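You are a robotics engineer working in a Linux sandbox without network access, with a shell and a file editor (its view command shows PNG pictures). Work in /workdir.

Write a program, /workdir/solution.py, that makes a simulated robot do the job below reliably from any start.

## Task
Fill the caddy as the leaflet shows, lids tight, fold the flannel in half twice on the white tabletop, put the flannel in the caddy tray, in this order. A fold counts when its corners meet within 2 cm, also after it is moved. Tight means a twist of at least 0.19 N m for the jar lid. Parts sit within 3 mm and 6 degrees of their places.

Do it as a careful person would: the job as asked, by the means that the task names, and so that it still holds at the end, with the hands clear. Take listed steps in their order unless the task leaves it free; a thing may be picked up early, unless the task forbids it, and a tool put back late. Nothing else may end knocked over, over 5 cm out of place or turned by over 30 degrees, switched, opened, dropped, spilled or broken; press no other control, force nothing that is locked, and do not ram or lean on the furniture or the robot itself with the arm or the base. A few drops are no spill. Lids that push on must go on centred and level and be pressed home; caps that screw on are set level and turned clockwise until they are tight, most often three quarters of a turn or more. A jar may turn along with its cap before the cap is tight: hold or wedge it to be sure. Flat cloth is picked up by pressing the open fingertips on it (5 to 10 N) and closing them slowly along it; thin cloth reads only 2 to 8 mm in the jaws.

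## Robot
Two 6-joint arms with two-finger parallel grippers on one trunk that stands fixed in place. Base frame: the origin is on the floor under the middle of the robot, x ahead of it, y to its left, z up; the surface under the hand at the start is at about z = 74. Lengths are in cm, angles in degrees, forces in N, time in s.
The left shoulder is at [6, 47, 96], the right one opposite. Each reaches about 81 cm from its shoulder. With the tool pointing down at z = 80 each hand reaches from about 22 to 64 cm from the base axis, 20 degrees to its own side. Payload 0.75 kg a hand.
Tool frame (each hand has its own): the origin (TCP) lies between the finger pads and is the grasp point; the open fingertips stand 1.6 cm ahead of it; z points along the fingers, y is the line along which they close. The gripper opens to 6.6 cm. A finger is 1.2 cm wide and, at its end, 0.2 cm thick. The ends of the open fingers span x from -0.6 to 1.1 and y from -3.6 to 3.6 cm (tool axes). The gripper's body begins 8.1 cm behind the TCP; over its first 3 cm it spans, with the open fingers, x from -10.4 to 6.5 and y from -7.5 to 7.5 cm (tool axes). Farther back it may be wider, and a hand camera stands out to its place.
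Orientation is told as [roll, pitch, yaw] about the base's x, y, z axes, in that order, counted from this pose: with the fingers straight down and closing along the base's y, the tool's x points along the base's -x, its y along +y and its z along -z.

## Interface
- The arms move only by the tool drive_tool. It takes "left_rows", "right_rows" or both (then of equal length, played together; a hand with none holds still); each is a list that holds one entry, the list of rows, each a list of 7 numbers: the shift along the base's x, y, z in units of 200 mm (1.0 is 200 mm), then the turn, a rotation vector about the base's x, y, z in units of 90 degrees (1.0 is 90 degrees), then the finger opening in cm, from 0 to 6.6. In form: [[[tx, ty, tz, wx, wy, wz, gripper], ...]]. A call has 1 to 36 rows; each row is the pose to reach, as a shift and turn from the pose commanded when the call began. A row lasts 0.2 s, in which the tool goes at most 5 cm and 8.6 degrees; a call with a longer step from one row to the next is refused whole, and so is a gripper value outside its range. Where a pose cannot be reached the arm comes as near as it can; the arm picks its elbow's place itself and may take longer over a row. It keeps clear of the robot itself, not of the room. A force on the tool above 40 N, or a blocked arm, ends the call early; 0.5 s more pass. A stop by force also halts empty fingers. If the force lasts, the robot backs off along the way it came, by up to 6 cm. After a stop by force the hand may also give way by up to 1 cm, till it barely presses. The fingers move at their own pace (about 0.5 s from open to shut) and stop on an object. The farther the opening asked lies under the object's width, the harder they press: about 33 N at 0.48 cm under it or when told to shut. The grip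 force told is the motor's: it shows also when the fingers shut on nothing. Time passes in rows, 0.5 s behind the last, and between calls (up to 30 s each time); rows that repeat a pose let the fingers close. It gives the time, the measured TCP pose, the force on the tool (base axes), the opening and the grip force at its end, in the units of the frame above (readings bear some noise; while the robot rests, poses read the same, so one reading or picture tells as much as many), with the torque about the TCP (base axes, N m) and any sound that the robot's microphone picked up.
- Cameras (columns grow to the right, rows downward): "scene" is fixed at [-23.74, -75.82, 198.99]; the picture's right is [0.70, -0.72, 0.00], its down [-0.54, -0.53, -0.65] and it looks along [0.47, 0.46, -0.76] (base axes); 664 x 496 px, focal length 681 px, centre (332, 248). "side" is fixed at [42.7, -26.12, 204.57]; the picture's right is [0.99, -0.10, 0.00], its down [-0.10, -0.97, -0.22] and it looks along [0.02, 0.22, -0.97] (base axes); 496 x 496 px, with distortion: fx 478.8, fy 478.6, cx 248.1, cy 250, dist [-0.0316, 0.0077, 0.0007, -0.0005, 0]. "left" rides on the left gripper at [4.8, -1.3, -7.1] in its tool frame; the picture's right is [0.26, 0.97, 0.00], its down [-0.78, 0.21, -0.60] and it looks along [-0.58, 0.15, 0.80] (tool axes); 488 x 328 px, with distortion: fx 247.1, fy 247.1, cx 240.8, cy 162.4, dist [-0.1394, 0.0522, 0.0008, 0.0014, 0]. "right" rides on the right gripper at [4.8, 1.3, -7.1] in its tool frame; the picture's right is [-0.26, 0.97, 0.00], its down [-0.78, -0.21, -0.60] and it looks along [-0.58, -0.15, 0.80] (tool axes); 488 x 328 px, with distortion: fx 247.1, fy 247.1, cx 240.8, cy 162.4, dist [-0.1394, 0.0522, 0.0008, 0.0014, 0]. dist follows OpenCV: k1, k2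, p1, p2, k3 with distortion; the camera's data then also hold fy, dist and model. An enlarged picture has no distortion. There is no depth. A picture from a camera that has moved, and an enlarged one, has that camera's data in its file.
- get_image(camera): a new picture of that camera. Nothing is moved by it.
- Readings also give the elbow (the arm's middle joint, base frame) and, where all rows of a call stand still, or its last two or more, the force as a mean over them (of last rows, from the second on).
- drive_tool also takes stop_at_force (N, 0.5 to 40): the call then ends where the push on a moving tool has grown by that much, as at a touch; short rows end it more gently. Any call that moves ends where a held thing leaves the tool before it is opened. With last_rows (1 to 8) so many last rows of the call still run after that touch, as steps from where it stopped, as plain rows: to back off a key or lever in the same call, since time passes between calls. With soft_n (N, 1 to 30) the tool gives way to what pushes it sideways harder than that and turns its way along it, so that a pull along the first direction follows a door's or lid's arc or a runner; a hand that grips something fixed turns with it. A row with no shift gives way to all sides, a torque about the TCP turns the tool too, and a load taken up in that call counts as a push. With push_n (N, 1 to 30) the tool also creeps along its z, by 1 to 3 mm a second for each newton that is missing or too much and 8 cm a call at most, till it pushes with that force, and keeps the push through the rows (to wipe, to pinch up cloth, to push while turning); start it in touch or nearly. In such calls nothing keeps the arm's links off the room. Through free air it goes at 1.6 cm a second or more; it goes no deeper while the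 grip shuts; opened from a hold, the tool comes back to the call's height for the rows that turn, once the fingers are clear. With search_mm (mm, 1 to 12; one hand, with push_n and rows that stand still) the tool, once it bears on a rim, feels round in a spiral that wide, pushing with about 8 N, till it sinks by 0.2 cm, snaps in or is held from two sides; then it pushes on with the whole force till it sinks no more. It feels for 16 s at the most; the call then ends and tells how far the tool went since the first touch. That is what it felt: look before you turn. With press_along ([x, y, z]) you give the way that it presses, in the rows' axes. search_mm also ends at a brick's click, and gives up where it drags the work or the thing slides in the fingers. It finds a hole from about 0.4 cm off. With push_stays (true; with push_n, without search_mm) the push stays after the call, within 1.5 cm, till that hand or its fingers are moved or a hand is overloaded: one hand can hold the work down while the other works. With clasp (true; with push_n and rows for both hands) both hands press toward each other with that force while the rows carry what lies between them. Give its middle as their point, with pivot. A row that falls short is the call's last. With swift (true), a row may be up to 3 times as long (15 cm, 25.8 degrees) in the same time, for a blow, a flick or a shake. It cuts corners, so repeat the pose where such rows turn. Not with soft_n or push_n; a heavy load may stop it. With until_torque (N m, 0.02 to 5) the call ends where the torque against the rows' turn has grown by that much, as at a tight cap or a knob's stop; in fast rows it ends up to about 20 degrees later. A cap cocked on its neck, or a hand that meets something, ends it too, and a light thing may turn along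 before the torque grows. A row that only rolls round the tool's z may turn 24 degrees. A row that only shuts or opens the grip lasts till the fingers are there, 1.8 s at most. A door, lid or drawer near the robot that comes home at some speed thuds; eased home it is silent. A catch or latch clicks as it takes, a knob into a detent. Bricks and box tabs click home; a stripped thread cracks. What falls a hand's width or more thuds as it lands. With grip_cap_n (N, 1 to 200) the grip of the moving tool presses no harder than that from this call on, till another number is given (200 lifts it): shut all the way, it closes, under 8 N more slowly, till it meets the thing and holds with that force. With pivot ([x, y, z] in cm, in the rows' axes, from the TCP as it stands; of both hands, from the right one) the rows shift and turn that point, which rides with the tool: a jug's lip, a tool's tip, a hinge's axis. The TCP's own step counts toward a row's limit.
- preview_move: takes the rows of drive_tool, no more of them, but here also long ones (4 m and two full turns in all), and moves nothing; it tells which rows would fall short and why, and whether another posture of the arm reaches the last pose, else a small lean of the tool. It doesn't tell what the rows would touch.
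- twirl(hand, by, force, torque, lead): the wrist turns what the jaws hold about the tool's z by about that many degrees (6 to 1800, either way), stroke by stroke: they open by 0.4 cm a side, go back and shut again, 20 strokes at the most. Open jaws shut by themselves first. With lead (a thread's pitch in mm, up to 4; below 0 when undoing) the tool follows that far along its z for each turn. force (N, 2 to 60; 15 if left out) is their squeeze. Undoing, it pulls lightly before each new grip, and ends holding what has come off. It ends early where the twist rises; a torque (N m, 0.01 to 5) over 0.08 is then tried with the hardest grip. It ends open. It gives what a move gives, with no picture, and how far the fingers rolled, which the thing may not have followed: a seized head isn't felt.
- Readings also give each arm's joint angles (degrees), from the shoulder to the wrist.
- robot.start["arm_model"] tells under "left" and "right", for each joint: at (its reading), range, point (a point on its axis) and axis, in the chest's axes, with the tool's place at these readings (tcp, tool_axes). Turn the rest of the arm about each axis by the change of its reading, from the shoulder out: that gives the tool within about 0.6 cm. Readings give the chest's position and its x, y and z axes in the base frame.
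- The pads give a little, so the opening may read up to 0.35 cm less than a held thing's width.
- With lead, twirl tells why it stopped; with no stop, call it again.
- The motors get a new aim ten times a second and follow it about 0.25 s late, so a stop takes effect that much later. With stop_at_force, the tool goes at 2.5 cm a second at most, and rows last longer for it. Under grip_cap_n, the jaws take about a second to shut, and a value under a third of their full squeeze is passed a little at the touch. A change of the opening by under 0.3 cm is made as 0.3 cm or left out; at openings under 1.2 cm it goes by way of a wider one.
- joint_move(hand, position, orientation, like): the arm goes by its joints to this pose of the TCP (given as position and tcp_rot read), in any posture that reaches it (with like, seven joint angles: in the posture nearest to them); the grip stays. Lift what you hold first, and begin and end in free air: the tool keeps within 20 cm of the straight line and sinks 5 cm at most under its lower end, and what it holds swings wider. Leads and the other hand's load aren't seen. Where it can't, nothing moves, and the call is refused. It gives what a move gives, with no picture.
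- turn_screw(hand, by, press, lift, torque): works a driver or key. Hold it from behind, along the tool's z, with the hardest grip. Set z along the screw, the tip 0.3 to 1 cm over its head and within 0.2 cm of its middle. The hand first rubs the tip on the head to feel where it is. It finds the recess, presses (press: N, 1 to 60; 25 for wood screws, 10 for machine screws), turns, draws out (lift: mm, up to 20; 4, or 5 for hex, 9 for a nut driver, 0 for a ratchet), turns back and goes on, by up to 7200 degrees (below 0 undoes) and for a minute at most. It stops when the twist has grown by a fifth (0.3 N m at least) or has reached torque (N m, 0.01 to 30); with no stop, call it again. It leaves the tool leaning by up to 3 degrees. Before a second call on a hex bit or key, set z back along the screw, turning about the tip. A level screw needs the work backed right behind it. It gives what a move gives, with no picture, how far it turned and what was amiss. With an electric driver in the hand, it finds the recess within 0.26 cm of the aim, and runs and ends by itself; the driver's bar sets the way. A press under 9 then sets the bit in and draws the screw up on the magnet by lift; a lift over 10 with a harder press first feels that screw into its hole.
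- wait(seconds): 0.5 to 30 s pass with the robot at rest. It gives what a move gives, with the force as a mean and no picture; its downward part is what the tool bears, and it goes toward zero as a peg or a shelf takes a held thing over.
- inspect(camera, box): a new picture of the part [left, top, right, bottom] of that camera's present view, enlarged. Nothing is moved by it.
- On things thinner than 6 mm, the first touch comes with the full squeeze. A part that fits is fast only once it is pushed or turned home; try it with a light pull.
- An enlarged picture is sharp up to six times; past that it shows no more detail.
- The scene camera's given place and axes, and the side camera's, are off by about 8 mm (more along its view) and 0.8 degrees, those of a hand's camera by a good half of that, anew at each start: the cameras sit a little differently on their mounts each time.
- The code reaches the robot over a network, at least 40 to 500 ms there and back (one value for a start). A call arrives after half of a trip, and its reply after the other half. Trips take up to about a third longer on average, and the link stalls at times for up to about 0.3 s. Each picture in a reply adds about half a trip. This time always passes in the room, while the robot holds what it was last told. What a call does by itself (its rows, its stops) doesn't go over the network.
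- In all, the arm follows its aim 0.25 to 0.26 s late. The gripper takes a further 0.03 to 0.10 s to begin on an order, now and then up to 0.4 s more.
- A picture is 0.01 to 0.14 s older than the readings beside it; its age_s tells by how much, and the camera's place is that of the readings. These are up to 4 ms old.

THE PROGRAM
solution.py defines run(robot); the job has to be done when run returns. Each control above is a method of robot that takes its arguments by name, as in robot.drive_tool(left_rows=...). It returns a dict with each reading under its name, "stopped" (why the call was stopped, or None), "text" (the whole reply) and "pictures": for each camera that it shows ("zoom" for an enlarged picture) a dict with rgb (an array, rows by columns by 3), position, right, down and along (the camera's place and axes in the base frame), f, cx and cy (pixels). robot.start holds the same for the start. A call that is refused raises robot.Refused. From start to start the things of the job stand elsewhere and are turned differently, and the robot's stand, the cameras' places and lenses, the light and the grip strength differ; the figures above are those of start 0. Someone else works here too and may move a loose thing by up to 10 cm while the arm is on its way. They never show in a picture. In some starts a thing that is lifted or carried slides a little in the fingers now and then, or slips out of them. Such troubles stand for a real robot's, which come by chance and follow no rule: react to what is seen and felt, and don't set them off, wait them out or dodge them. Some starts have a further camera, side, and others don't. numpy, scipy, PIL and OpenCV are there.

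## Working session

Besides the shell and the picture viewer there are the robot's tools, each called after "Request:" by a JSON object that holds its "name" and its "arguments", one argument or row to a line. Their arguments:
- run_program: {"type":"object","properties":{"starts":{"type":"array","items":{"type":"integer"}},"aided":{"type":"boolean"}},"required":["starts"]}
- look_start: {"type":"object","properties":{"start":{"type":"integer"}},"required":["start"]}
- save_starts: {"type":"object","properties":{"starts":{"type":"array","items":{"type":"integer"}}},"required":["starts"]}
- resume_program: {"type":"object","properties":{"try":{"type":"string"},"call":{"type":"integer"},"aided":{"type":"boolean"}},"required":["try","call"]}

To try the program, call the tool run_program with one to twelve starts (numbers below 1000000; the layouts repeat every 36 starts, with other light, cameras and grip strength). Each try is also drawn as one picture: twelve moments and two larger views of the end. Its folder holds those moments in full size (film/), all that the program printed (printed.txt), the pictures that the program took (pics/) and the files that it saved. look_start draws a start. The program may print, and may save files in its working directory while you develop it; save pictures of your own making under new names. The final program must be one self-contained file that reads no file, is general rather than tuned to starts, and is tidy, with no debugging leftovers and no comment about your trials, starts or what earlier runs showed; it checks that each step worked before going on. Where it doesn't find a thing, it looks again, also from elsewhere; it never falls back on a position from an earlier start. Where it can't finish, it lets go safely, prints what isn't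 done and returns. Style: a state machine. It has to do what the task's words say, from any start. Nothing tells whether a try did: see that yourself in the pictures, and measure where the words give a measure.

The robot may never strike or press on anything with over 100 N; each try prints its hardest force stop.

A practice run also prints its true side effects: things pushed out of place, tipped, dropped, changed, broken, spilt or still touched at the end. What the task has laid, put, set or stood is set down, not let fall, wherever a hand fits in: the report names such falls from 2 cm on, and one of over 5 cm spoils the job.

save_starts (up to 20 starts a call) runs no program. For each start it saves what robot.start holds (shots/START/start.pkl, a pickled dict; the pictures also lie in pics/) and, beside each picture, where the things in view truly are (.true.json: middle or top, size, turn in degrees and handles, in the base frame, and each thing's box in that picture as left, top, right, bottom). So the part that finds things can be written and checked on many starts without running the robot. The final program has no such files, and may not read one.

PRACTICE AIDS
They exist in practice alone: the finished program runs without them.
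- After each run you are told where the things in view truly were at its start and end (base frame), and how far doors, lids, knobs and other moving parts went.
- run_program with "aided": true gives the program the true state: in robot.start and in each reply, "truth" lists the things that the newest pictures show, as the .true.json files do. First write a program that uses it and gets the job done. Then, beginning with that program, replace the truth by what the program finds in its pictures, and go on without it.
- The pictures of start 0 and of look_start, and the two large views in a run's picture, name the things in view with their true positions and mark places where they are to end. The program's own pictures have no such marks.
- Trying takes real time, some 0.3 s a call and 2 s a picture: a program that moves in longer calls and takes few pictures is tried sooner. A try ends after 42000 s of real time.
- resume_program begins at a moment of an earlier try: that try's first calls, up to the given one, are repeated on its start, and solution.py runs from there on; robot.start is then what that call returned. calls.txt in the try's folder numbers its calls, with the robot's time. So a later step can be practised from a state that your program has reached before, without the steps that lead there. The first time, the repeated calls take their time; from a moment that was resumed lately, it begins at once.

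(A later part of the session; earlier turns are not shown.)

```bash
cd /workdir && cat src/62_fitting.py src/90_job.py
```

```text
class Fitter(Handler):
    """Seats the parts in the caddy, with the right hand."""

    TIGHT = 0.22
    ROLL = 24.0
    NUDGES = 0.14 * np.array([(0, 0), (0, 0), (1, 0), (-1, 0), (0, 1), (0, -1)])

    def approach(self, arm, part, plan):
        """Carry the part over its seat, wherever the caddy now stands; returns the plan that suits."""
        for _ in range(3):
            self.bring(arm, at_height(self.bench.seat(part), TABLE_Z + 13.0 + 2.0 * (part is CAP)), plan)
            if self.scout.caddy_view(self.look_past(arm, part), self.eyes.caddy):
                return plan
            self.scout.find_caddy(lambda: self.look_past(arm, part))
            score, yaw = self.best_yaw(arm, part, self.bench.seat(part), plan.lean, self.around_seat(part))
            if score < 0:
                raise Trouble(f"the {part.name}'s seat cannot be reached with this grip")
            plan = plan._replace(place_yaw=yaw)
        raise Trouble("the caddy is not where it was")

    def refit_caddy(self, view, part):
        """The caddy's pose as a close picture shows it around the part's seat."""
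        self.bench.hide_parts(view)
        about = frame(None, self.bench.seat(part))
        fit = fit_model([view], caddy_edges, lambda v: about @ nudge(v) @ inverse(about) @ self.eyes.caddy,
                        [0.2, 0.2, 0.12, 0.3, 0.3, 0.3], (8, 6, 4, 3, 2))
        dbg('low', fit.values, fit.spread, fit.support, fit.count)  #dbg
        show('caddy', view, None, fit.pose)  #dbg
        if fit.support < 0.5:
            raise Trouble("the caddy is not where it was")
        return fit.pose

    def enter(self, arm, part, plan):
        """Lower the part past the rim of its seat; returns the hand's pose for the seated part."""
        rig, rim = self.rig, HOSTS.get(part, (None, CADDY_TOP - HOLE_FLOOR))[1]
        for nudged in self.NUDGES:
            rig.move(arm, self.hand_for(self.bench.seat(part) + (rim + 2.2) * UP, plan), pace=2.0)
            seat = carry(self.refit_caddy(self.look_past(arm, part), part), SEATS[part])
            goal = self.hand_for(seat + rot_z(plan.place_yaw)[:, :2] @ nudged, plan)
            rig.move(arm, shifted(goal, (rim + 0.9) * UP), pace=1.2)
            miss = rig.settle(arm, shifted(goal, (rim + 0.4) * UP), self.held[2, 3])
            above = rig.press(arm, shifted(goal, (rim - 0.8) * UP), 0.0, 0.35)
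            dbg('enter', part.name, miss, above, carry(arm.pose, self.held[:3, 3]) - seat, arm.force)  #dbg
            if above < (0.62 if part is LID else 0.3):
                return goal
            rig.move(arm, shifted(arm.pose, 1.2 * UP), pace=0.8)
        raise Trouble(f"the {part.name} does not go into its seat")

    def insert(self, arm, part, plan):
        """Take the held part to its seat and leave it there, a lid or cap tight."""
        goal = self.enter(arm, part, self.approach(arm, part, plan))
        if part is LID:
            self.catch_thread(arm, goal)
        else:
            # The fingers have room to open in the jar's mouth only while their tips are just inside it.
            clear = self.bench.seat(part)[2] + part.hold + 0.6 - carry(goal, TIP)[2]
            rise, force = {SIEVE: (max(clear, 0.3), 0.0), CAP: (-0.2, 12.0)}.get(part, (-0.2, 4.0))
            above = self.rig.press(arm, shifted(goal, rise * UP), force, 0.7)
            dbg('down', above, rise, arm.place - goal[:3, 3], arm.force)  #dbg
            if above > (0.6 if part is SIEVE else 1.1):
                raise Trouble(f"the {part.name} is stuck on its way down")
        top = carry(goal, self.held[:3, 3]) + part.top * UP
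        self.let_go(arm, part, 0.22 if part is SIEVE else 0.6)
        self.bench.seated.append(part)
        self.on_top = frame(goal[:3, :3], top - goal[:3, :3] @ TIP)

    def bear(self, arm, pose, push, wanted, roll=0.0):
        """Bear down in line with the pose, rolling the wrist; returns the push that comes nearer the wanted force."""
        q = arm.joints_for(frame(pose[:3, :3], at_height(pose[:3, 3], arm.place[2])))
        command = np.append(arm.pressing(q + arm.slack(q)[0], push)[:5], arm.q[5])
        stop = self.rig.play({arm: [command + step * np.eye(6)[5] for step in np.radians(np.linspace(0, roll, 4)[1:])]})
        dbg('bear', push, roll, 'tau', -arm.moment @ arm.pose[:3, 2], arm.force, arm.place - pose[:3, 3], (stop or '')[:40], spin(self.rig.robot))  #dbg
        if stop:
            raise Trouble(stop)
        return float(np.clip(push + 0.5 * (wanted - arm.force[2]), wanted, 1.7 * wanted + 4.0))

    def catch_thread(self, arm, seated):
        push = 22.0
        for _ in range(min(6, int((165 - math.degrees(arm.q[5])) / self.ROLL))):
            push = self.bear(arm, seated, push, 15.0, self.ROLL)

    def tighten_lid(self):
        """Turn the lid clockwise under the fingertips, whose push holds the jar until the lid is tight."""
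        rig, arm, twists = self.rig, self.rig.right, []
        begin = arm.pose_at(np.append(arm.joints_for(self.on_top)[:5], math.radians(-160)))
        for _ in range(5):
            self.scout.travel(arm, shifted(begin, 1.5 * UP), begin[2, 3] + 1.5, grip=4.2)
            rig.settle(arm, shifted(begin, 1.0 * UP), TIP[2], 0.08, 3)
            rig.press(arm, begin, 10.0)
            push, tight = 38.0, False
            while arm.q[5] < math.radians(140) and not tight:
                push = self.bear(arm, begin, push, 29.0, self.ROLL)
                twists.append(-arm.moment @ arm.pose[:3, 2])
                tight = len(twists) * self.ROLL > 560 and np.mean(twists[-5:]) > self.TIGHT
            rig.move(arm, shifted(arm.pose, (3.0 if tight else 1.2) * UP), pace=1.0)
            if tight:
                return
        raise Trouble("the lid does not get tight")

    def press_cap(self):
        """Press the cap home with the shut fingertips."""
        rig, arm = self.rig, self.rig.right
        self.scout.travel(arm, shifted(self.on_top, 1.5 * UP), self.on_top[2, 3] + 1.5, grip=0.0, pace=1.5)
        rig.settle(arm, shifted(self.on_top, 0.8 * UP), TIP[2], 0.1, 3)
        rig.press(arm, shifted(self.on_top, -0.2 * UP), 12.0)
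        push = 28.0
        for _ in range(8):
            push = self.bear(arm, self.on_top, push, 35.0)
            if arm.force[2] > 31.0:
                return rig.move(arm, shifted(self.on_top, 3.0 * UP), pace=1.0)
        raise Trouble("the cap could not be pressed firmly")

    def is_seated(self, part):
        """Look, from just above it, whether the part sits where it belongs."""
        arm, seat = self.rig.right, self.bench.seat(part)
        if arm.grip < Arm.OPEN:
            self.rig.set_grip(arm, Arm.OPEN)
        view = self.eyes.look(arm.side)
        hidden = 3.4 if part is SIEVE else CADDY_TOP - SEATS[part][2]
        fit = fit_model([view], lambda *seen: part.edges(*seen, hidden), lambda v: frame(None, seat) @ nudge([*v, 0.0]),
                        [0.3, 0.3, 0.4, 2.0, 2.0], (10, 6, 4, 3, 2))
        show('done', view, part, fit.pose)  #dbg
        off = fit.pose[:3, 3] - carry(self.refit_caddy(view, part), SEATS[part])
        dbg('seated', part.name, off, fit.values[3:], fit.spread, fit.support, fit.count)  #dbg
        return (fit.support > 0.25 and length(off[:2]) < 0.4 and length(fit.values[3:]) < 5.0
                and off[2] < (0.25 if part in (LID, CAP) else 0.45))
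# ---------------------------------------------------------------- the job

class Job:
    """The state machine: each state does one step, checks it and returns the next state."""

    TRIES = 4

    def __init__(self, robot):
        self.robot = robot
        self.rig = Rig(robot)
        self.eyes = Eyes(self.rig)
        self.bench = Bench(self.eyes)
        self.scout = Scout(self.rig, self.eyes, self.bench)
        self.fitter = Fitter(self.rig, self.eyes, self.bench, self.scout)
        self.folder = Stower(self.rig, self.eyes, self.bench, self.scout)
        self.flannel = Outline.placed(47.0, 7.0, 0.0, SHEET, SHEET)
        self.folds = 0
        self.drags = 0
        self.calibrated = False
        self.to_do = list(PARTS)
        self.lifted = set()
        self.troubles = 0

    def run(self):
        state = self.choose
        while state:
            try:
                state = state()
            except (Trouble, self.robot.Refused) as trouble:
                print(f"{state.__name__}: {trouble}")
                report_trouble(self, state, trouble)  #dbg
                self.troubles += 1
                state = self.recover if self.troubles < self.TRIES else self.give_up

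    def choose(self):
        if not self.calibrated:
            return self.calibrate
        if not self.to_do:
            return self.view_flannel
        part = self.to_do[0]
        if part in self.bench.seated:
            return self.secure
        if part not in self.bench.loose:
            return self.survey
        in_reach = self.fitter.plan(self.rig.right, part, self.bench.loose[part]).score > 0.7
        return self.seat if in_reach else self.hand_over

    def calibrate(self):
        self.scout.calibrate()
        self.calibrated, self.troubles = True, 0
        return self.choose

    def survey(self):
        self.scout.survey([part for part in self.to_do if part not in self.bench.loose])
        return self.choose

    def pick(self, arm, part, plan):
        flannel = None if part in self.lifted else self.bench.cloth_under(part)
        self.fitter.grip(arm, part, plan)
        if flannel is not None:
            self.folder.strip_off(arm, flannel)
        self.fitter.lift(arm, part)
        self.lifted.add(part)

    def hand_over(self):
        """The left hand stands the next part where the right one can take it."""
        arm, part = self.rig.left, self.to_do[0]
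        self.scout.locate(arm, part)
        spot, plan = self.fitter.staging(part)
        self.pick(arm, part, plan)
        self.fitter.set_down(arm, part, spot, plan)
        return self.seat

    def seat(self):
        arm, part = self.rig.right, self.to_do[0]
        self.scout.locate(arm, part)
        plan = self.fitter.plan(arm, part, self.bench.loose[part])
        if plan.score < -0.3:
            raise Trouble(f"the right hand cannot take the {part.name} to its seat")
        self.pick(arm, part, plan)
        self.fitter.insert(arm, part, plan)
        return self.secure

    def secure(self):
        """Tighten the part if it is a lid or cap, and see that it sits right."""
        part = self.to_do[0]
        if part is LID:
            self.fitter.tighten_lid()
        elif part is CAP:
            self.fitter.press_cap()
        else:
            self.scout.travel(self.rig.right, shifted(self.fitter.on_top, 2.5 * UP), self.fitter.on_top[2, 3] + 2.0)
        if not self.fitter.is_seated(part):
            raise Trouble(f"the {part.name} does not sit right")
        tell(self.robot, self.eyes, NAME[part])  #dbg
        self.to_do.pop(0)
        self.troubles = 0
        return self.choose

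    def view_flannel(self):
        """See how the flannel lies; that tells what is to be done with it next."""
        expected = self.flannel
        stowed = self.in_tray(expected.middle)
        if stowed:
            self.scout.find_caddy(self.folder.look_past_cloth, 45)
        self.flannel = self.folder.find(expected, TABLE_Z + 0.1 + 0.15 * expected.folds + CADDY_FLOOR * stowed)
        if self.flannel.folds < expected.folds:
            raise Trouble("the flannel does not lie as it was laid")
        if self.flannel.folds > self.folds:
            self.troubles = self.drags = 0
        self.folds = self.flannel.folds
        if self.folds == 2 and self.in_tray(self.flannel.middle):
            return self.finish if self.in_tray(self.flannel.corners) else self.tuck_in
        return (self.fold_once, self.fold_twice, self.stow)[self.folds]

    def in_tray(self, points):
        return bool(np.abs(carry(inverse(self.eyes.caddy), points)[..., :2] - TRAY_MIDDLE).max() < TRAY_HALF + 0.3)

    def in_place(self, goal, drag):
        """Whether the flannel lies at the goal; if not, it is dragged there and has to be viewed again."""
        if goal is self.flannel or self.drags and self.flannel.lies_as(goal, 1.5 * self.drags, 4.0 * self.drags):
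            return True
        if self.drags == self.TRIES:
            raise Trouble("the flannel does not follow the fingers")
        self.drags += 1
        drag(self.flannel, goal)
        self.flannel = goal
        return False

    def fold_once(self):
        if self.in_place(self.folder.sheet_place(), self.folder.spread):
            self.flannel = self.folder.fold_sheet(self.flannel)
        return self.view_flannel

    def fold_twice(self):
        if self.in_place(self.folder.strip_place(), self.folder.turn_strip):
            self.flannel = self.folder.fold_strip(self.flannel)
        return self.view_flannel

    def stow(self):
        if self.in_place(self.folder.packet_place(self.flannel), self.folder.slide_packet):
            self.flannel = self.folder.stow(self.flannel)
        return self.view_flannel

    def tuck_in(self):
        self.drags += 1
        if self.drags > self.TRIES:
            raise Trouble("the flannel does not follow the fingers")
        self.flannel = self.folder.tuck_in(self.flannel)
        return self.view_flannel

    def recover(self):
        """Empty the hands and lift them; what was being handled has to be looked for anew."""
        self.empty_hands()
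        self.lift_hands()
        if self.to_do:
            self.bench.loose.pop(self.to_do[0], None)
        return self.choose

    def empty_hands(self):
        if self.to_do:
            self.fitter.put_back()
        else:
            self.folder.put_down()

    def lift_hands(self):
        for arm in self.rig.arms:
            if arm.place[2] < Scout.TRAVEL_Z:
                self.rig.set_grip(arm, min(arm.width + 1.0, Arm.OPEN))
                self.rig.move(arm, shifted(arm.pose, (Scout.TRAVEL_Z - arm.place[2]) * UP), pace=1.5)

    def give_up(self):
        for step in (self.empty_hands, self.lift_hands):
            try:
                step()
            except (Trouble, self.robot.Refused) as trouble:
                print(f"while letting go: {trouble}")
        steps = ["fold the flannel once", "fold it again", "put it in the tray"][self.folds:]
        print("not done: " + ", ".join([f"seat the {part.name}" for part in self.to_do] + steps))

    def finish(self):
        self.lift_hands()
        print("done")


def run(robot):
    Job(robot).run()
```

```bash
cd /workdir && cat src/70_outline.py src/72_touch.py
```

```text
# ---------------------------------------------------------------- the flannel's outline

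SHEET = 29.7
NEAR, RIGHT, FAR, LEFT = range(4)


class Outline:
    """The flannel seen from above: its near left, near right, far right and far left corner.

    Once it is folded, the side that counts as near is the one with the last fold.
    """

    def __init__(self, corners):
        self.corners = corners
        self.middle = at_height(corners.mean(0), TABLE_Z)
        self.forward = unit(corners[2] + corners[3] - corners[0] - corners[1])
        self.pose = frame(rot_z(heading(self.forward)), self.middle)
        self.sides = length(corners - np.roll(corners, -1, axis=0))
        self.depth, self.width = self.sides[[RIGHT, LEFT]].mean(), self.sides[[NEAR, FAR]].mean()

    @staticmethod
    def placed(x, y, yaw, depth, width):
        corners = [(a * depth / 2, b * width / 2, 0.2) for a, b in ((-1, 1), (-1, -1), (1, -1), (1, 1))]
        return Outline(carry(table_pose(x, y, yaw), corners))

    @property
    def folds(self):
        return int(self.depth < 0.72 * SHEET) + int(self.width < 0.72 * SHEET)

    @property
    def border(self):
        return np.linspace(self.corners, np.roll(self.corners, -1, axis=0), 12).reshape(-1, 3)

    def inward(self, side):
        return np.cross(UP, unit(self.corners[(side + 1) % 4] - self.corners[side]))

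    def spot(self, side, inset):
        """The point that far inward of a side's middle."""
        middle = (self.corners[side] + self.corners[(side + 1) % 4]) / 2
        return at_height(middle, TABLE_Z) + inset * self.inward(side)

    def lies_as(self, other, shift=1.5, turning=4.0):
        return length(self.middle - other.middle) < shift and angle_between(self.forward, other.forward) < turning


def cloth_border(view, z):
    """Points on the flannel's border, as far as the picture shows it, taken to lie at height z."""
    mask = ((view.material("purple") > 0.5) & (view.clear > 0)).astype(np.uint8)
    mask = cv2.morphologyEx(mask, cv2.MORPH_OPEN, np.ones((3, 3), np.uint8))
    contours = cv2.findContours(mask, cv2.RETR_EXTERNAL, cv2.CHAIN_APPROX_NONE)[0]
    contours = [c[:, 0].astype(float) for c in contours if cv2.contourArea(c) > 0.002 * mask.size]
    if not contours:
        return np.zeros((0, 3))
    uv = np.vstack(contours)
    normals = np.vstack([unit(np.roll(c, -4, axis=0) - np.roll(c, 4, axis=0))[:, ::-1] * [-1, 1] for c in contours])
    offsets = np.arange(-5.0, 5.1, 0.5)
    line = uv[:, None] + offsets[:, None] * normals[:, None]
    tint = sample(view.image[..., 2] - view.image[..., 1], line)
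    inside, outside = tint[:, :3].mean(1), tint[:, -3:].mean(1)
    share = np.clip((tint - outside[:, None]) / np.maximum(inside - outside, 1e-3)[:, None], 0, 1)
    uv = uv + (0.5 * share.sum(1) - 5.25)[:, None] * normals
    good = (sample(view.clear, line).min(1) > 0.99) & (inside - outside > 0.05)
    points = view.on_level(uv[good], z)
    return points[(length(points - view.eye) < 2.6 * (view.eye[2] - z)) & (points[:, 0] < 74.0)]


def box_around(points, forward):
    """The smallest rectangle around the points: near left, near right, far right and far left corner."""
    box = cv2.boxPoints(cv2.minAreaRect(points[:, :2].astype(np.float32))).astype(float)
    box = np.column_stack([box, np.full(4, points[0, 2])])
    turns = [wrap(heading(corner - box.mean(0)) - heading(forward)) for corner in box]
    box = box[np.argsort(turns)]
    return min((np.roll(box, k, axis=0) for k in range(4)), key=lambda c: -unit(c[2] + c[3] - c[0] - c[1]) @ forward)


def fit_sides(corners, points, reaches=(2.0, 0.8, 0.4)):
    """Move each side of a quadrilateral onto the points near it.

    Returns the new corners and, for each side, the share of its length that is seen in place.
    """
    for reach in reaches:
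        lines, seen = [], []
        for a, b in zip(corners, np.roll(corners, -1, axis=0)):
            out = np.cross(unit(b - a), UP)
            part, off = (points - a) @ (b - a) / length(b - a) ** 2, (points - a) @ out
            near = (np.abs(part - 0.5) < 0.47) & (np.abs(off) < reach)
            terms, ends = np.column_stack([1 - part, part])[near], np.zeros(2)
            for _ in range(4):
                weighted = terms.T / (1 + ((off[near] - terms @ ends) / (reach / 3)) ** 2)
                ends = np.linalg.solve(weighted @ terms + [[0.21, -0.2], [-0.2, 0.21]], weighted @ off[near])
            lines.append(np.cross([*(a + ends[0] * out)[:2], 1.0], [*(b + ends[1] * out)[:2], 1.0]))
            seen.append(len(set((part[near] * 16).astype(int))) / 16)
        meets = np.cross(np.roll(lines, 1, axis=0), lines)
        corners = np.column_stack([meets[:, :2] / meets[:, 2:], corners[:, 2]])
    return corners, np.array(seen)
# ---------------------------------------------------------------- fingertips on cloth

def fingertips_at(rotation, point):
    return frame(rotation, point - rotation @ TIP)


def resting_at(rotation, point):
    """The hand's pose with the lower edge of its fingertips on the point's level."""
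    return fingertips_at(rotation, point + 0.6 * abs(rotation[2, 0]) * UP)


def spatula_at(way, point, width, lean):
    """The hand lies low, pointing along a way, with its lower fingertip at the point."""
    rotation = hand_rotation(heading(way) + math.pi / 2, math.radians(lean), heading(way))
    return fingertips_at(rotation, point + (width / 2 + 0.15) * rotation[:, 1] * np.sign(rotation[2, 1]))


def between(knots, counts):
    """Even steps from each knot to the next, so many each time; the last knot is the last step."""
    return np.vstack([np.linspace(a, b, count, endpoint=False) for a, b, count in zip(knots, knots[1:], counts)]
                     + [knots[-1]])


def lay_track(rotation, end, way, knots, counts):
    """Poses that lay hanging cloth along a way, so many from each knot (distance before the end, height, lean) on."""
    return [fingertips_at(turn(np.cross(-way, UP) * math.radians(lean)) @ rotation, end - before * way + height * UP)
            for before, height, lean in between(knots, counts)]


class Toucher:
    """Finds the flannel, and lands on it, drags, pinches and lays it."""

    MARGINS = ((36, 1.5), (30, 0.8), (20, 0.3))

    def __init__(self, rig, eyes, bench, scout):
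        self.rig, self.eyes, self.bench, self.scout = rig, eyes, bench, scout

    def border_from_above(self, places, level):
        points = [np.zeros((0, 3))]
        for x, y in places:
            arms = self.rig.arms if y > -6 else self.rig.arms[::-1]
            view = self.scout.overlook(arms[0], x, y, 30.0) or self.scout.overlook(arms[1], x, y, 30.0)
            if view:
                points.append(cloth_border(view, level))
        return np.vstack(points)

    def find(self, expected, level=TABLE_Z + 0.2):
        """The flannel's outline; it is looked for where it is expected, then all over the table."""
        guess, seen = expected, 0.0
        for attempt in range(4):
            (x, y), reach = guess.middle[:2], np.ptp(guess.corners[:, 0]) / 2
            places = [(x - 1, y)] if reach < 10 and not attempt else [(x - 0.7 * reach, y), (x + 0.55 * reach, y)]
            points = self.border_from_above(places, level)
            if len(points) < 60 or attempt == 2:
                points = self.border_from_above([(30, 12), (43, 12), (55, 12), (40, 38), (42, -22)], level)
            if len(points) >= 60:
                corners, seen = fit_sides(box_around(points, expected.forward), points)
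                guess = Outline(corners)
                spy_outline(self, guess, seen, points)  #dbg
                if seen.min() > 0.3 and seen.mean() > 0.68 and guess.sides.min() > 0.4 * SHEET:
                    return guess
        raise Trouble("the flannel's outline is not in sight")

    def look_down(self, arm, outline, sides, depth=SHEET):
        """The outline, corrected by what the hand's camera shows of these sides, within that depth of the first."""
        points = cloth_border(self.eyes.look(arm.side), outline.corners[0, 2])
        points = points[(points - outline.spot(sides[0], 0.0)) @ outline.inward(sides[0]) < depth]
        corners, seen = fit_sides(outline.corners, points, (3.5, 2.0, 0.8, 0.4))
        dbg('DOWN', arm.side, seen, length(corners - outline.corners))  #dbg
        if seen[list(sides)].min() < 0.06:
            raise Trouble("the flannel is not where it was")
        return Outline(corners)

    def fits(self, poses, cloth, elbow, gap):
        """Whether the hands reach their poses ({arm: poses}), and they and the cloth's points keep clear of things."""
        obstacles, to_caddy = self.bench.obstacles(), inverse(self.eyes.caddy)
        return (all((np.abs(carry(to_caddy, point)[:2]) - CADDY_HALF).max() > gap / 2 for point in cloth)
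                and all(arm.reaches(pose, elbow, 125.0) for arm in poses for pose in poses[arm])
                and all(hand_gap(carry(inverse(pose), obstacles), 6.0) > gap
                        and self.bench.room_gap(pose) > -4 * (pose[0, 3] > 45) for arm in poses for pose in poses[arm]))

    def first_fit(self, options, demands, purpose, margins=MARGINS):
        """The first option with room for the hands and the cloth; demands(option) gives their poses and points."""
        for elbow, gap in margins:
            for option in options:
                if self.fits(*demands(option), elbow, gap):
                    return option
        raise Trouble(f"there is no room to {purpose}")

    def come_over(self, goals, grip=None):
        """Bring the hands to poses above the flannel, passing over the caddy's things."""
        rig = self.rig
        if len(goals) == 1:
            self.scout.park(rig.other(*goals))
        low = {arm: shifted(arm.pose, (Scout.TRAVEL_Z - arm.place[2]) * UP) for arm in goals
               if arm.place[2] < Scout.TRAVEL_Z - 1}
        if low:
            rig.move_all(low)
        rig.move_all({arm: shifted(pose, max(Scout.TRAVEL_Z - pose[2, 3], 0) * UP) for arm, pose in goals.items()},
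                     4.0, grip)

    def land(self, places, width, force, pulls=None):
        """Set the open fingertips down at their places ({arm: (rotation, point)}) and bear on them.

        Returns the commands that keep up the force, and the points touched.
        """
        rig = self.rig
        poses = {arm: resting_at(*place) for arm, place in places.items()}
        rig.move_all({arm: shifted(pose, 2.5 * UP) for arm, pose in poses.items()}, grip=width)
        rig.move_all({arm: shifted(pose, 0.9 * UP) for arm, pose in poses.items()}, 1.0)
        for height in (0.8, 0.7, 0.6):
            if max(length((arm.place - pose[:3, 3])[:2]) for arm, pose in poses.items()) > 0.07:
                rig.follow({arm: arm.line(shifted(pose, height * UP), 1.0, least=3) for arm, pose in poses.items()})
        paths = {arm: arm.line(pose, 0.3, least=3) for arm, pose in poses.items()}
        down = {arm: arm.commands(path) for arm, path in paths.items()}
        self.play({arm: rows + [arm.pressing(rows[-1], f) for f in (2, 4, 5)] for arm, rows in down.items()})
        touched, commands = {}, {}
        for arm, (rotation, point) in places.items():
            point = at_height(point, arm.lowest)
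            touched[arm] = point + (pulls[arm] if pulls else 0)
            here, there = (arm.joints_for(resting_at(rotation, p)) for p in (point, touched[arm]))
            middle, half = arm.slack(here)
            base = here + middle + half * np.sign(paths[arm][-1] - paths[arm][0])
            commands[arm] = [arm.pressing(base + (there - here) * part, f)
                             for part, f in ((0.5, 5), (1, 5), (1, (5 + force) / 2), (1, force))]
        self.play(commands)
        return {arm: rows[-1] for arm, rows in commands.items()}, touched

    def play(self, commands, grips=None):
        stop = self.rig.play(commands, grips)
        if stop:
            raise Trouble(stop)

    def shut(self, hold, rows=2):
        """Close the fingers slowly, each step taking that many rows, while the arms keep their commands."""
        for _ in range(4):
            widths = {arm: np.append(np.repeat(np.arange(min(arm.grip, arm.width + 0.1) - 0.33, 0.2, -0.33), rows),
                                     [0.0] * 3) for arm in hold}
            count = max(len(some) for some in widths.values())
            if not self.rig.play({arm: [hold[arm]] * count for arm in hold}, widths):
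                return

    def rise(self, hold, height):
        """Ease the force off and lift the hands straight up."""
        paths = {arm: arm.commands(arm.line(shifted(arm.pose, (height + 0.1) * UP), max(0.4, height / 4), least=3))
                 for arm in hold}
        self.play({arm: list(np.linspace(hold[arm], path[0], 4)[1:-1]) + path for arm, path in paths.items()})

    def slip_under(self, arm, way, points, width, lean, force=0.0):
        """Slide the lower fingertip along the table through the points, and close on the cloth that lies on it."""
        rig = self.rig

        def pose(point, z, opening=width, leaning=lean):
            return spatula_at(way, at_height(point, z), opening, leaning)

        rig.move(arm, pose(points[0], TABLE_Z + 8, leaning=lean - 6), pose(points[0], TABLE_Z + 1.2), grip=width)
        rig.follow({arm: arm.line(pose(points[0], TABLE_Z + 0.6), 1.0, least=3)})
        rig.press(arm, pose(points[0], TABLE_Z - 0.15), 4.0, 0.3)
        level = arm.lowest
        steps = between(points, np.ceil(length(np.diff(points, axis=0)) / 0.42).astype(int))
        commands = arm.commands([arm.joints_for(pose(step, level)) for step in steps])
        commands = [arm.pressing(command, force) for command in commands[:-2]] + commands[-2:] + commands[-1:]
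        stop = rig.play({arm: commands}, stop_at_force=30)
        dbg('SLID', arm.side, arm.force, pose(points[-1], level)[:3, 3] - arm.place)  #dbg
        if stop or length(pose(points[-1], level)[:3, 3] - arm.place) > 1.5:
            raise Trouble("the fingertip does not slide on the table")
        parts = np.linspace(1, 0, 9)[1:]
        commands = arm.commands([arm.joints_for(pose(points[-1], level + 0.45 - 0.3 * part, part * width,
                                                     49 + (lean - 49) * part)) for part in parts])
        if rig.play({arm: commands + commands[-1:] * 2}, {arm: parts * width}):
            self.shut({arm: commands[-1]})
        dbg('SCOOP', arm.side, level - TABLE_Z, arm.width)  #dbg

    def drag(self, outline, goal, hands, width, stretch=0.0):
        """Slide the flannel to a goal; hands: {arm: (x, y, yaw, lean)} in the flannel's own axes."""
        begin, end = table_values(outline.pose), table_values(goal.pose)
        end[2] = begin[2] + math.degrees(wrap(math.radians(end[2] - begin[2])))

        def track(arm, option, count, level=outline.corners[0, 2]):
            (x, y, yaw, lean), (twist, more, share) = hands[arm], option
            rotation = hand_rotation(math.radians(yaw + twist), math.radians(lean + more))
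            return [table_pose(*(begin + (end - begin) * part))
                    @ resting_at(rotation, np.array([x, share * y + np.sign(y) * stretch * part, level - TABLE_Z]))
                    for part in np.linspace(0, 1, count)]

        def effort(option):
            return abs(option[0]) / 30 + option[1] / 10 + 6 * (1 - option[2])

        options = list(itertools.product((0, -25, 25, -50, 50, -90, 90), (0, 10, 20, 30), (1.0, 0.65)))
        tracks = [{option: track(arm, option, 5) for option in options} for arm in hands]
        usable = [[option for option in options if self.fits({arm: some[option]}, [], *self.MARGINS[-1])]
                  for arm, some in zip(hands, tracks)]
        choices = ([some[option] for some, option in zip(tracks, choice)] + [choice] for choice in
                   sorted(itertools.product(*usable), key=lambda choice: sum(map(effort, choice))))
        choices = [choice for choice in itertools.islice(choices, 400) if len(hands) == 1 or all(
            hand_gap(carry(inverse(one) @ other, HAND_SKIN), width) > 1.0 for one, other in zip(*choice[:2]))]
        chosen = dict(zip(hands, self.first_fit(choices, lambda choice: (dict(zip(hands, choice)), []),
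                                                "drag the flannel")[-1]))
        dbg('DRAG', begin, end, list(chosen.values()))  #dbg
        first = {arm: track(arm, option, 1)[0] for arm, option in chosen.items()}
        self.come_over(first, width)
        _, touched = self.land({arm: (pose[:3, :3], at_height(carry(pose, TIP), outline.corners[0, 2]))
                                for arm, pose in first.items()}, width, 5.0)
        count = 8 + int(length(end[:2] - begin[:2]) / 1.5 + abs(end[2] - begin[2]) / 7)
        commands = {arm: [arm.pressing(command, 4.5) for command in
                          arm.commands([arm.joints_for(pose) for pose in track(arm, option, count, touched[arm][2])])]
                    for arm, option in chosen.items()}
        self.play(commands)
        self.rise({arm: rows[-1] for arm, rows in commands.items()}, 4.0)

    def strip_off(self, arm, middle):
        """Draw the part in a hand off the flannel, which the other hand holds back in case it clings."""
        other, way = self.rig.other(arm), unit(at_height(arm.place, TABLE_Z) - middle)
        outward = other.bearing(middle)
        places = [(hand_rotation(outward + twist, math.radians(15), outward), middle - back * toward(outward))
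                  for back in (0, 3, 6, 9) for twist in np.radians([0, -30, 30])]
        places = [place for place in places
                  if hand_gap(carry(inverse(resting_at(*place)) @ arm.pose, HAND_SKIN), Arm.OPEN) > 4.0]
        place = self.first_fit(places, lambda place: ({other: [resting_at(*place)]}, []), "hold the flannel back")
        self.scout.travel(other, shifted(resting_at(*place), 5 * UP))
        hold, _ = self.land({other: place}, 4.0, 16.0)
        self.rig.move(arm, shifted(arm.pose, 0.6 * UP), shifted(arm.pose, 1.5 * UP + 4 * way), pace=0.6, touching=True)
        spy_strip(self, arm)  #dbg
        self.rise(hold, 5.0)
        self.scout.park(other)

    def lay(self, tracks, way):
        """Lay what hangs from the hands along their tracks, open the fingers and lift them off."""
        rig = self.rig
        rig.move_all({arm: shifted(track[0], 3 * UP) for arm, track in tracks.items()}, 1.5)
        rig.follow({arm: arm.line(track[0], 1.5) + [arm.joints_for(pose) for pose in track]
                    for arm, track in tracks.items()})
        widths = [1, 2, 3, 4, 5, 6, 6]
        rig.play({arm: arm.commands([arm.joints_for(shifted(track[-1], width * (0.1 * UP + 0.35 * way)))
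                                     for width in widths]) for arm, track in tracks.items()},
                 dict.fromkeys(tracks, widths))
        rig.move_all({arm: shifted(arm.pose, 7 * UP + 1.5 * way) for arm in tracks}, 1.5)

    def put_down(self):
        """Lower cloth that is still in the fingers onto what lies below, let go and draw the fingers out."""
        holding = [arm for arm in self.rig.arms if arm.grip < 0.5]
        if holding:
            over_caddy = min((np.abs(carry(inverse(self.eyes.caddy), arm.tip)[:2]) - CADDY_HALF).max()
                             for arm in holding) < 8
            drop = max(min(arm.tip[2] for arm in holding) - TABLE_Z - (4.0 if over_caddy else 1.0), 0)
            self.rig.play({arm: arm.commands(arm.line(shifted(arm.pose, -drop * UP), 1.2)) for arm in holding},
                          stop_at_force=15)
            self.rig.play({arm: [arm.q + arm.lag] * 3 for arm in holding}, dict.fromkeys(holding, [0.7, 1.4, 2.0]))
        low = [arm for arm in self.rig.arms if arm.tip[2] < TABLE_Z + 5]
        if low:
            self.rig.move_all({arm: shifted(arm.pose, 2.2 * UP - 4 * arm.pose[:3, 2]) for arm in low}, 1.0)
```

```bash
cd /workdir && cat src/75_folding.py src/77_stowing.py
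```

```text
# ---------------------------------------------------------------- folding the flannel

AHEAD = np.array([1.0, 0.0, 0.0])
ASIDE = np.array([0.0, 1.0, 0.0])
HALF_SHEET = SHEET / 2


def edge_rotation(inward, lean, camera_inside):
    """The fingers close along an edge of the flannel and lean toward its inside."""
    return hand_rotation(heading(-inward if camera_inside else inward), math.radians(lean), heading(inward))


class Folder(Toucher):
    """Makes the first fold by pinching up the middle line, and the second by turning one end over like a page."""

    LINES = np.arange(1.0, 24.0, 1.0)
    # The way of the strip's end while it is turned over. For the left hand, then for the right one: how far the
    # fingertips are from the far end, their height, the hand's lean to its own side, and how far it trails.
    LIFTED = (28.7, 6.5, 60, 50, 28.4, 5.6, 8, 38)
    DRAWN = (21.0, 10.8, 60, 35, 22.0, 10.0, 8, 15)
    RISING = (DRAWN, (17.0, 10.8, 60, 0, 17.0, 10.0, 18, 0), (12.5, 8.9, 59, -25, 12.2, 7.9, 23, 0))
    SINKING = (RISING[-1], (9.0, 7.3, 58, -42, 8.7, 6.3, 26, 0), (3.2, 2.6, 54, -80, 4.2, 2.2, 30, 0),
               (2.2, 0.8, 50, -90, 3.2, 0.8, 30, 0))

    def sheet_place(self):
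        """Where the open flannel is to lie for the first fold."""
        def demands(sheet):
            pinches = {arm: resting_at(edge_rotation(sheet.inward(side), 14, False), sheet.spot(side, 2.5))
                       for arm, side in zip(self.rig.arms, (LEFT, RIGHT))}
            tracks = self.sheet_tracks(sheet, {arm: carry(pose, TIP) for arm, pose in pinches.items()})
            sweep = sheet.middle - 5 * AHEAD + 16.7 * with_height(circle(24), 0.0)
            return ({arm: [pinches[arm], *tracks[arm][::-4], tracks[arm][0]] for arm in tracks},
                    np.vstack([sheet.border, sweep]))

        options = [Outline.placed(x, y, 0, SHEET, SHEET) for y in self.LINES for x in (42.0, 40.4)]
        return self.first_fit(options, demands, "fold the flannel")

    def spread(self, sheet, goal):
        """Draw the open flannel to its place by the near corners, stretching it flat."""
        x, y = 3.0 - sheet.depth / 2, sheet.sides[NEAR] / 2 - 2.5
        self.drag(sheet, goal, {self.rig.left: (x, y, -90, 10), self.rig.right: (x, -y, 90, 10)}, 2.0,
                  float(np.clip((SHEET - sheet.sides[NEAR]) / 2 + 0.3, 0.3, 1.3)))

    def sheet_tracks(self, sheet, held):
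        hang, apart = HALF_SHEET - 1.7, length(held[self.rig.left] - held[self.rig.right])
        knots = [(hang + 7, hang + 0.5, 10), (hang + 5.5, hang - 1.5, 8), (hang - 1, hang - 3, 3), (6, 5.5, 0),
                 (1.5, 0.3, 0), (0, 0.3, 0)]
        end = sheet.middle - 12 * AHEAD
        return {arm: lay_track(edge_rotation(-sign * ASIDE, 14, False),
                               at_height(end + sign * apart / 2 * ASIDE, held[arm][2] + 0.35), -AHEAD, knots,
                               (2, 6, 7, 7, 1))
                for arm, sign in zip(self.rig.arms, (1, -1))}

    def fold_sheet(self, sheet):
        """The first fold: each hand pinches up one end of the middle line. Returns where the strip should lie."""
        left, right = self.rig.arms
        sides = {left: LEFT, right: RIGHT}
        self.come_over({arm: resting_at(edge_rotation(sheet.inward(side), 14, False), sheet.spot(side, 2.5) + 13 * UP)
                        for arm, side in sides.items()}, 4.0)
        spots = {arm: self.look_down(arm, sheet, (side, NEAR, FAR)).spot(side, 2.5) for arm, side in sides.items()}
        outward = {arm: unit(spots[arm] - spots[self.rig.other(arm)]) for arm in spots}
        rotations = {arm: edge_rotation(-outward[arm], 14, False) for arm in spots}
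        hold, held = self.land({arm: (rotations[arm], spots[arm] + 0.1 * UP) for arm in spots}, 4.0, 7.0,
                               {arm: 0.3 * outward[arm] for arm in spots})
        self.shut(hold)
        dbg('PINCH1', left.width, right.width)  #dbg
        self.check_layers(2, left, right)
        self.rig.move_all({arm: resting_at(rotations[arm], held[arm] + (HALF_SHEET + 1.8) * UP) for arm in held}, 1.5)
        self.check_layers(2, left, right)
        self.lay(self.sheet_tracks(sheet, held), -AHEAD)
        return Outline.placed(sheet.middle[0] - 6.3, sheet.middle[1], 0, HALF_SHEET, SHEET)

    @staticmethod
    def check_layers(layers, *arms):
        if not all(0.03 + 0.055 * layers < arm.width < 0.05 * layers + 0.28 for arm in arms):
            raise Trouble("the fingers do not hold the flannel as meant")

    @staticmethod
    def entry(strip):
        """The right hand's heading, and its fingertip's way in under the raised end and along to the open corners."""
        corner, along, across = strip.corners[1], strip.inward(RIGHT), strip.inward(NEAR)
        return unit(along - 0.1 * across), np.array([corner + a * along + c * across
                                                      for a, c in ((-1, 7.2), (2, 6.8), (3, 8), (3, 11.7))])

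    def page_poses(self, strip, knot):
        """Both hands with the strip's near end in their fingers, at a knot of its way to the far end."""
        left, right = self.rig.arms
        corner, back = at_height(strip.corners[3], TABLE_Z), strip.inward(LEFT)
        across = np.cross(UP, back)
        return {left: fingertips_at(edge_rotation(across, knot[2], True) @ rot_z(math.radians(knot[3])),
                                    corner + knot[0] * back + knot[1] * UP - 12.5 * across),
                right: fingertips_at(turn(across * math.radians(knot[7])) @ edge_rotation(-across, knot[6], False),
                                     corner + knot[4] * back + knot[5] * UP - 2.4 * across)}

    def page_demands(self, strip):
        turning = [self.page_poses(strip, knot) for knot in (*self.RISING, *self.SINKING)]
        turning.append({arm: shifted(pose, 4 * AHEAD + 1.5 * ASIDE) for arm, pose in turning[-1].items()})
        return {arm: [both[arm] for both in turning] for arm in self.rig.arms}

    def drawn_back(self, strip):
        """The places to which the strip may be drawn back, so that both hands reach its far end."""
        return [Outline(strip.corners + (strip.spot(LEFT, 0.0)[0] - x) * strip.inward(LEFT)) for x in (51, 49.5, 48, 46.5)]

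    def strip_place(self):
        """Where the strip is to lie, lengthwise and with its fold on the left, for the second fold."""
        def demands(strip):
            way, points = self.entry(strip)
            poses = self.page_demands(self.drawn_back(strip)[-1])
            poses[self.rig.right] += [spatula_at(way, point, Arm.OPEN, 54) for point in points[::3]]
            return poses, strip.border

        options = [Outline.placed(48.8, y, -90, HALF_SHEET, SHEET) for y in self.LINES - 1]
        return self.first_fit(options, demands, "fold the flannel again")

    def turn_strip(self, strip, goal):
        self.drag(strip, goal, {self.rig.left: (0, 8, 0, 28), self.rig.right: (0, -11, 90, 18)}, 1.5, 0.35)

    def take_end(self, strip):
        """Take both layers of the strip's near end by their faces; returns the strip as last seen.

        The left hand gets under the first fold and raises it, so that the right one can get under the open corners.
        Its fingertip slides partly toward the robot, for straight ahead it would dig into the table.
        """
        rig, (left, right) = self.rig, self.rig.arms
        along, across = strip.inward(RIGHT), strip.inward(NEAR)
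        self.come_over({left: spatula_at(across, strip.corners[1] + 4 * along + 14 * UP, 5.0, 24),
                        right: spatula_at(along, strip.corners[2] + 4 * across + 14 * UP, 5.0, 24)}, 5.0)
        strip = self.look_down(left, strip, (RIGHT, NEAR, FAR))
        spy_fold(self, 'begin')  #dbg
        along, across = strip.inward(RIGHT), strip.inward(NEAR)
        points = strip.corners[1] + np.array([[5.1, -1.5], [2.2, 2.6], [3.2, 3.5]]) @ [along, across]
        self.slip_under(left, across, points[:2], 5.0, 58, 1.5)
        spy_fold(self, 'grip', left)  #dbg
        self.check_layers(2, left)
        rig.move(left, spatula_at(across, at_height(points[2], TABLE_Z + 5.5), 0.0, 52), pace=1.0)
        spy_fold(self, 'ramp', left)  #dbg
        self.slip_under(right, *self.entry(strip), Arm.OPEN, 54)
        spy_fold(self, 'clamp', right)  #dbg
        self.check_layers(2, left, right)
        return strip

    def turn_page(self, strip, knots, counts):
        left, right = self.rig.arms
        poses = [self.page_poses(strip, knot) for knot in between(knots, counts)[1:]]
        self.rig.follow({arm: [arm.joints_for(both[arm]) for both in poses] for arm in (left, right)}, touching=True)
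        self.check_layers(2, left, right)

    def fold_strip(self, strip):
        """The second fold. Returns where the packet should lie."""
        rig, right = self.rig, self.rig.right
        strip = self.take_end(strip)
        rig.move_all(self.page_poses(strip, self.LIFTED), 1.0, touching=True)
        strip = self.first_fit(self.drawn_back(strip), lambda option: (self.page_demands(option), []),
                               "turn the flannel's end over", ((42, -1.0), (30, -1.0), (12, -3.0)))
        rig.move_all(self.page_poses(strip, self.DRAWN), 1.0, touching=True)
        spy_fold(self, 'back')  #dbg
        self.turn_page(strip, self.RISING, (6, 5))
        strip = self.look_down(right, strip, (LEFT, FAR), 9.0)
        spy_fold(self, 'seen', strip)  #dbg
        rig.move_all(self.page_poses(strip, self.SINKING[0]), 0.8, touching=True)
        self.turn_page(strip, self.SINKING, (4, 8, 4))
        spy_fold(self, 'laid', self.page_poses(strip, self.SINKING[-1]))  #dbg
        self.let_page_go(-strip.inward(LEFT))
        spy_fold(self, 'end')  #dbg
        return Outline.placed(*strip.spot(LEFT, HALF_SHEET / 2)[:2], math.degrees(heading(-strip.inward(LEFT))),
                              HALF_SHEET, HALF_SHEET)

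    def let_page_go(self, along):
        """The left hand draws its finger out sideways; then the right one opens and tips its corners over."""
        rig, (left, right) = self.rig, self.rig.arms
        aside, begin = np.cross(UP, along), left.pose
        upper, widths = begin[:3, 1] * np.sign(begin[2, 1]), [1.0, 1.5] + [2.0] * 7
        rig.play({left: left.commands([left.joints_for(shifted(begin, width / 2 * upper + 0.7 * max(k - 2, 0) * aside))
                                       for k, width in enumerate(widths)])}, {left: widths})
        spy_fold(self, 'L')  #dbg
        begin, widths = right.pose, [1, 2, 3, 4, 5, 6]
        poses = [shifted(begin, 0.25 * min(k, 5) * UP + 0.5 * (k + 1) * along) for k in range(9)]
        rig.play({right: right.commands([right.joints_for(pose) for pose in poses])}, {right: widths})
        spy_fold(self, 'R')  #dbg
        rig.move_all({arm: shifted(arm.pose, 7 * UP + sign * 2 * aside - along)
                      for arm, sign in ((left, 1), (right, -1))}, 1.5)
# ---------------------------------------------------------------- putting the flannel into the tray

class Stower(Folder):
    """Takes the packet by its second fold, and carries it hanging into the tray."""

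    DEPTH = 5.2

    def scoop_way(self, packet):
        return packet.inward(NEAR), np.array([packet.spot(NEAR, depth) for depth in (-1.0, self.DEPTH)])

    @staticmethod
    def holding_place(packet):
        """How and where the left hand holds the packet down while the right one gets under it."""
        way, across = packet.inward(NEAR), packet.inward(LEFT)
        return (hand_rotation(heading(across), math.radians(30), heading(across - 0.6 * way)),
                packet.spot(LEFT, 2.4) + 3.0 * way + 0.4 * UP)

    def packet_place(self, packet):
        """Where the packet is to lie for the right hand to get under it; it is left where it is if that will do."""
        def demands(option):
            way, points = self.scoop_way(option)
            return ({self.rig.left: [resting_at(*self.holding_place(option))],
                     self.rig.right: [spatula_at(way, point, Arm.OPEN, 54) for point in points]}, option.border)

        options = [Outline.placed(x, y, yaw, HALF_SHEET, HALF_SHEET)
                   for y in self.LINES + 2 for x, yaw in ((47, 5), (49, 15), (48, 25))]
        return self.first_fit([packet] + options, demands, "take up the flannel")

    def slide_packet(self, packet, goal):
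        self.drag(packet, goal, {self.rig.left: (-1, 0, -45, 12)}, Arm.OPEN)

    def clamp_fold(self, packet):
        """Get the right hand's finger under the fold, and close until all four layers are held."""
        rig, (left, right) = self.rig, self.rig.arms
        way, across = packet.inward(NEAR), packet.inward(LEFT)
        self.come_over({left: shifted(resting_at(*self.holding_place(packet)), 14 * UP + way - 4 * across),
                        right: spatula_at(way, packet.spot(NEAR, 1.0) + 14 * UP, 5.0, 24)}, 5.0)
        packet = self.look_down(right, packet, (NEAR, LEFT))
        way, points = self.scoop_way(packet)
        rig.move(right, spatula_at(way, points[0] + 8 * UP, Arm.OPEN, 48), grip=Arm.OPEN)
        hold, _ = self.land({left: self.holding_place(packet)}, 4.0, 3.0)
        self.slip_under(right, way, points, Arm.OPEN, 54)
        self.rise(hold, 5.0)
        self.scout.park(left)
        spy_stow(self, 'scoop', packet)  #dbg
        for _ in range(3):
            if right.width > 0.46:
                rig.set_grip(right, 1.3, 4)
                self.shut({right: right.q + right.lag}, 1)
                rig.move(right, shifted(right.pose, 0.6 * UP - 0.6 * way), pace=1.0)
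                dbg('AGAIN', right.width)  #dbg
        self.check_layers(4, right)
        return packet

    def take_up(self, packet):
        """Take the packet by its fold and lift it till it hangs; returns how far it hangs below the fingertips."""
        arm, packet = self.rig.right, self.clamp_fold(packet)
        way, hang = packet.inward(NEAR), packet.depth - self.DEPTH + 0.6
        tip, rotation = arm.tip, hand_rotation(heading(way) + math.pi / 2, math.radians(10), heading(way))
        options = [fingertips_at(rotation, at_height(tip, TABLE_Z + hang + 7) - 7 * way - aside * ASIDE)
                   for aside in range(3, 24, 3)]
        high = self.first_fit(options, lambda pose: ({arm: [pose]}, []), "lift the flannel")
        self.rig.move(arm, shifted(arm.pose, 3 * UP - 1.5 * way), high, pace=1.5)
        spy_stow(self, 'hang', hang)  #dbg
        self.check_layers(4, arm)
        return hang

    def tray_track(self, hang):
        """The way along which the packet is drawn into the tray, and the hand's poses."""
        arm, caddy = self.rig.right, self.eyes.caddy
        tray = carry(caddy, [*TRAY_MIDDLE, CADDY_FLOOR + 0.2])

        def track(option):
            way, quarter, lean, outward = option
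            rotation = (turn(np.cross(toward(arm.bearing(tray)), UP) * math.radians(outward))
                        @ hand_rotation(heading(way) + quarter * math.pi / 2))
            knots = [(hang + 5, hang + 2.5, lean), (hang + 3, hang, lean), (hang - 2, hang - 3.5, lean), (3, 4, 10),
                     (1, 0.8, 10), (0, 0.8, 10)]
            return lay_track(rotation, tray + (hang - 8.1) * way, way, knots, (3, 6, 6, 4, 1))

        def effort(option):
            roll = abs(arm.joints_for(track(option)[-1])[5] - arm.q[5])
            return option[2] / 10 + option[3] / 6 + roll / 3 + 2 * abs(option[0] @ caddy[:3, 1]) + 2.5 * option[1]

        options = itertools.product((caddy[:3, 0], -caddy[:3, 0], -caddy[:3, 1]), (1, -1), (10, 22), (0, 8, 16, 24))
        option = self.first_fit(sorted(options, key=effort), lambda option: (
            {arm: track(option)[::-3] + [track(option)[0], shifted(track(option)[-1], 2.1 * option[0] + 0.6 * UP)]}, []),
            "lay the flannel into the tray", self.MARGINS[1:])
        dbg('TRAY', option[0] @ caddy[:3, :2], option[1:])  #dbg
        return option[0], track(option)

    def look_past_cloth(self):
        view = self.eyes.look("right")
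        view.clear[cv2.dilate((view.material("purple") > 0.5).astype(np.uint8), np.ones((9, 9), np.uint8)) > 0] = 0
        return view

    def stow(self, packet):
        """Carry the packet into the tray, wherever the caddy now stands. Returns where it should lie."""
        arm = self.rig.right
        hang = self.take_up(packet)
        self.scout.find_caddy(self.look_past_cloth, 45, 7.0)
        way, track = self.tray_track(hang)
        self.scout.travel(arm, shifted(track[0], 3 * UP), Scout.TRAVEL_Z + hang, pace=2.5)
        self.check_layers(4, arm)
        self.lay({arm: track}, way)
        spy_stow(self, 'tray', way)  #dbg
        x, y, _ = carry(self.eyes.caddy, [*TRAY_MIDDLE, 0.0])
        return Outline.placed(x, y, math.degrees(heading(-way)), HALF_SHEET, HALF_SHEET)

    def tuck_in(self, packet):
        """Slide a packet that lies partly on the tray's rim to the tray's middle. Returns where it should lie."""
        caddy = self.eyes.caddy
        yaw = heading(packet.forward)
        yaw -= wrap(4 * (yaw - heading(caddy[:3, 0]))) / 4
        goal = Outline.placed(*carry(caddy, [*TRAY_MIDDLE, 0.0])[:2], math.degrees(yaw), HALF_SHEET, HALF_SHEET)
        lead = 3.0 * unit(carry(inverse(packet.pose), goal.middle))
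        self.drag(packet, goal, {self.rig.right: (*lead[:2], math.degrees(heading(lead)) % 180 - 90, 0)}, Arm.OPEN)
        return goal
```

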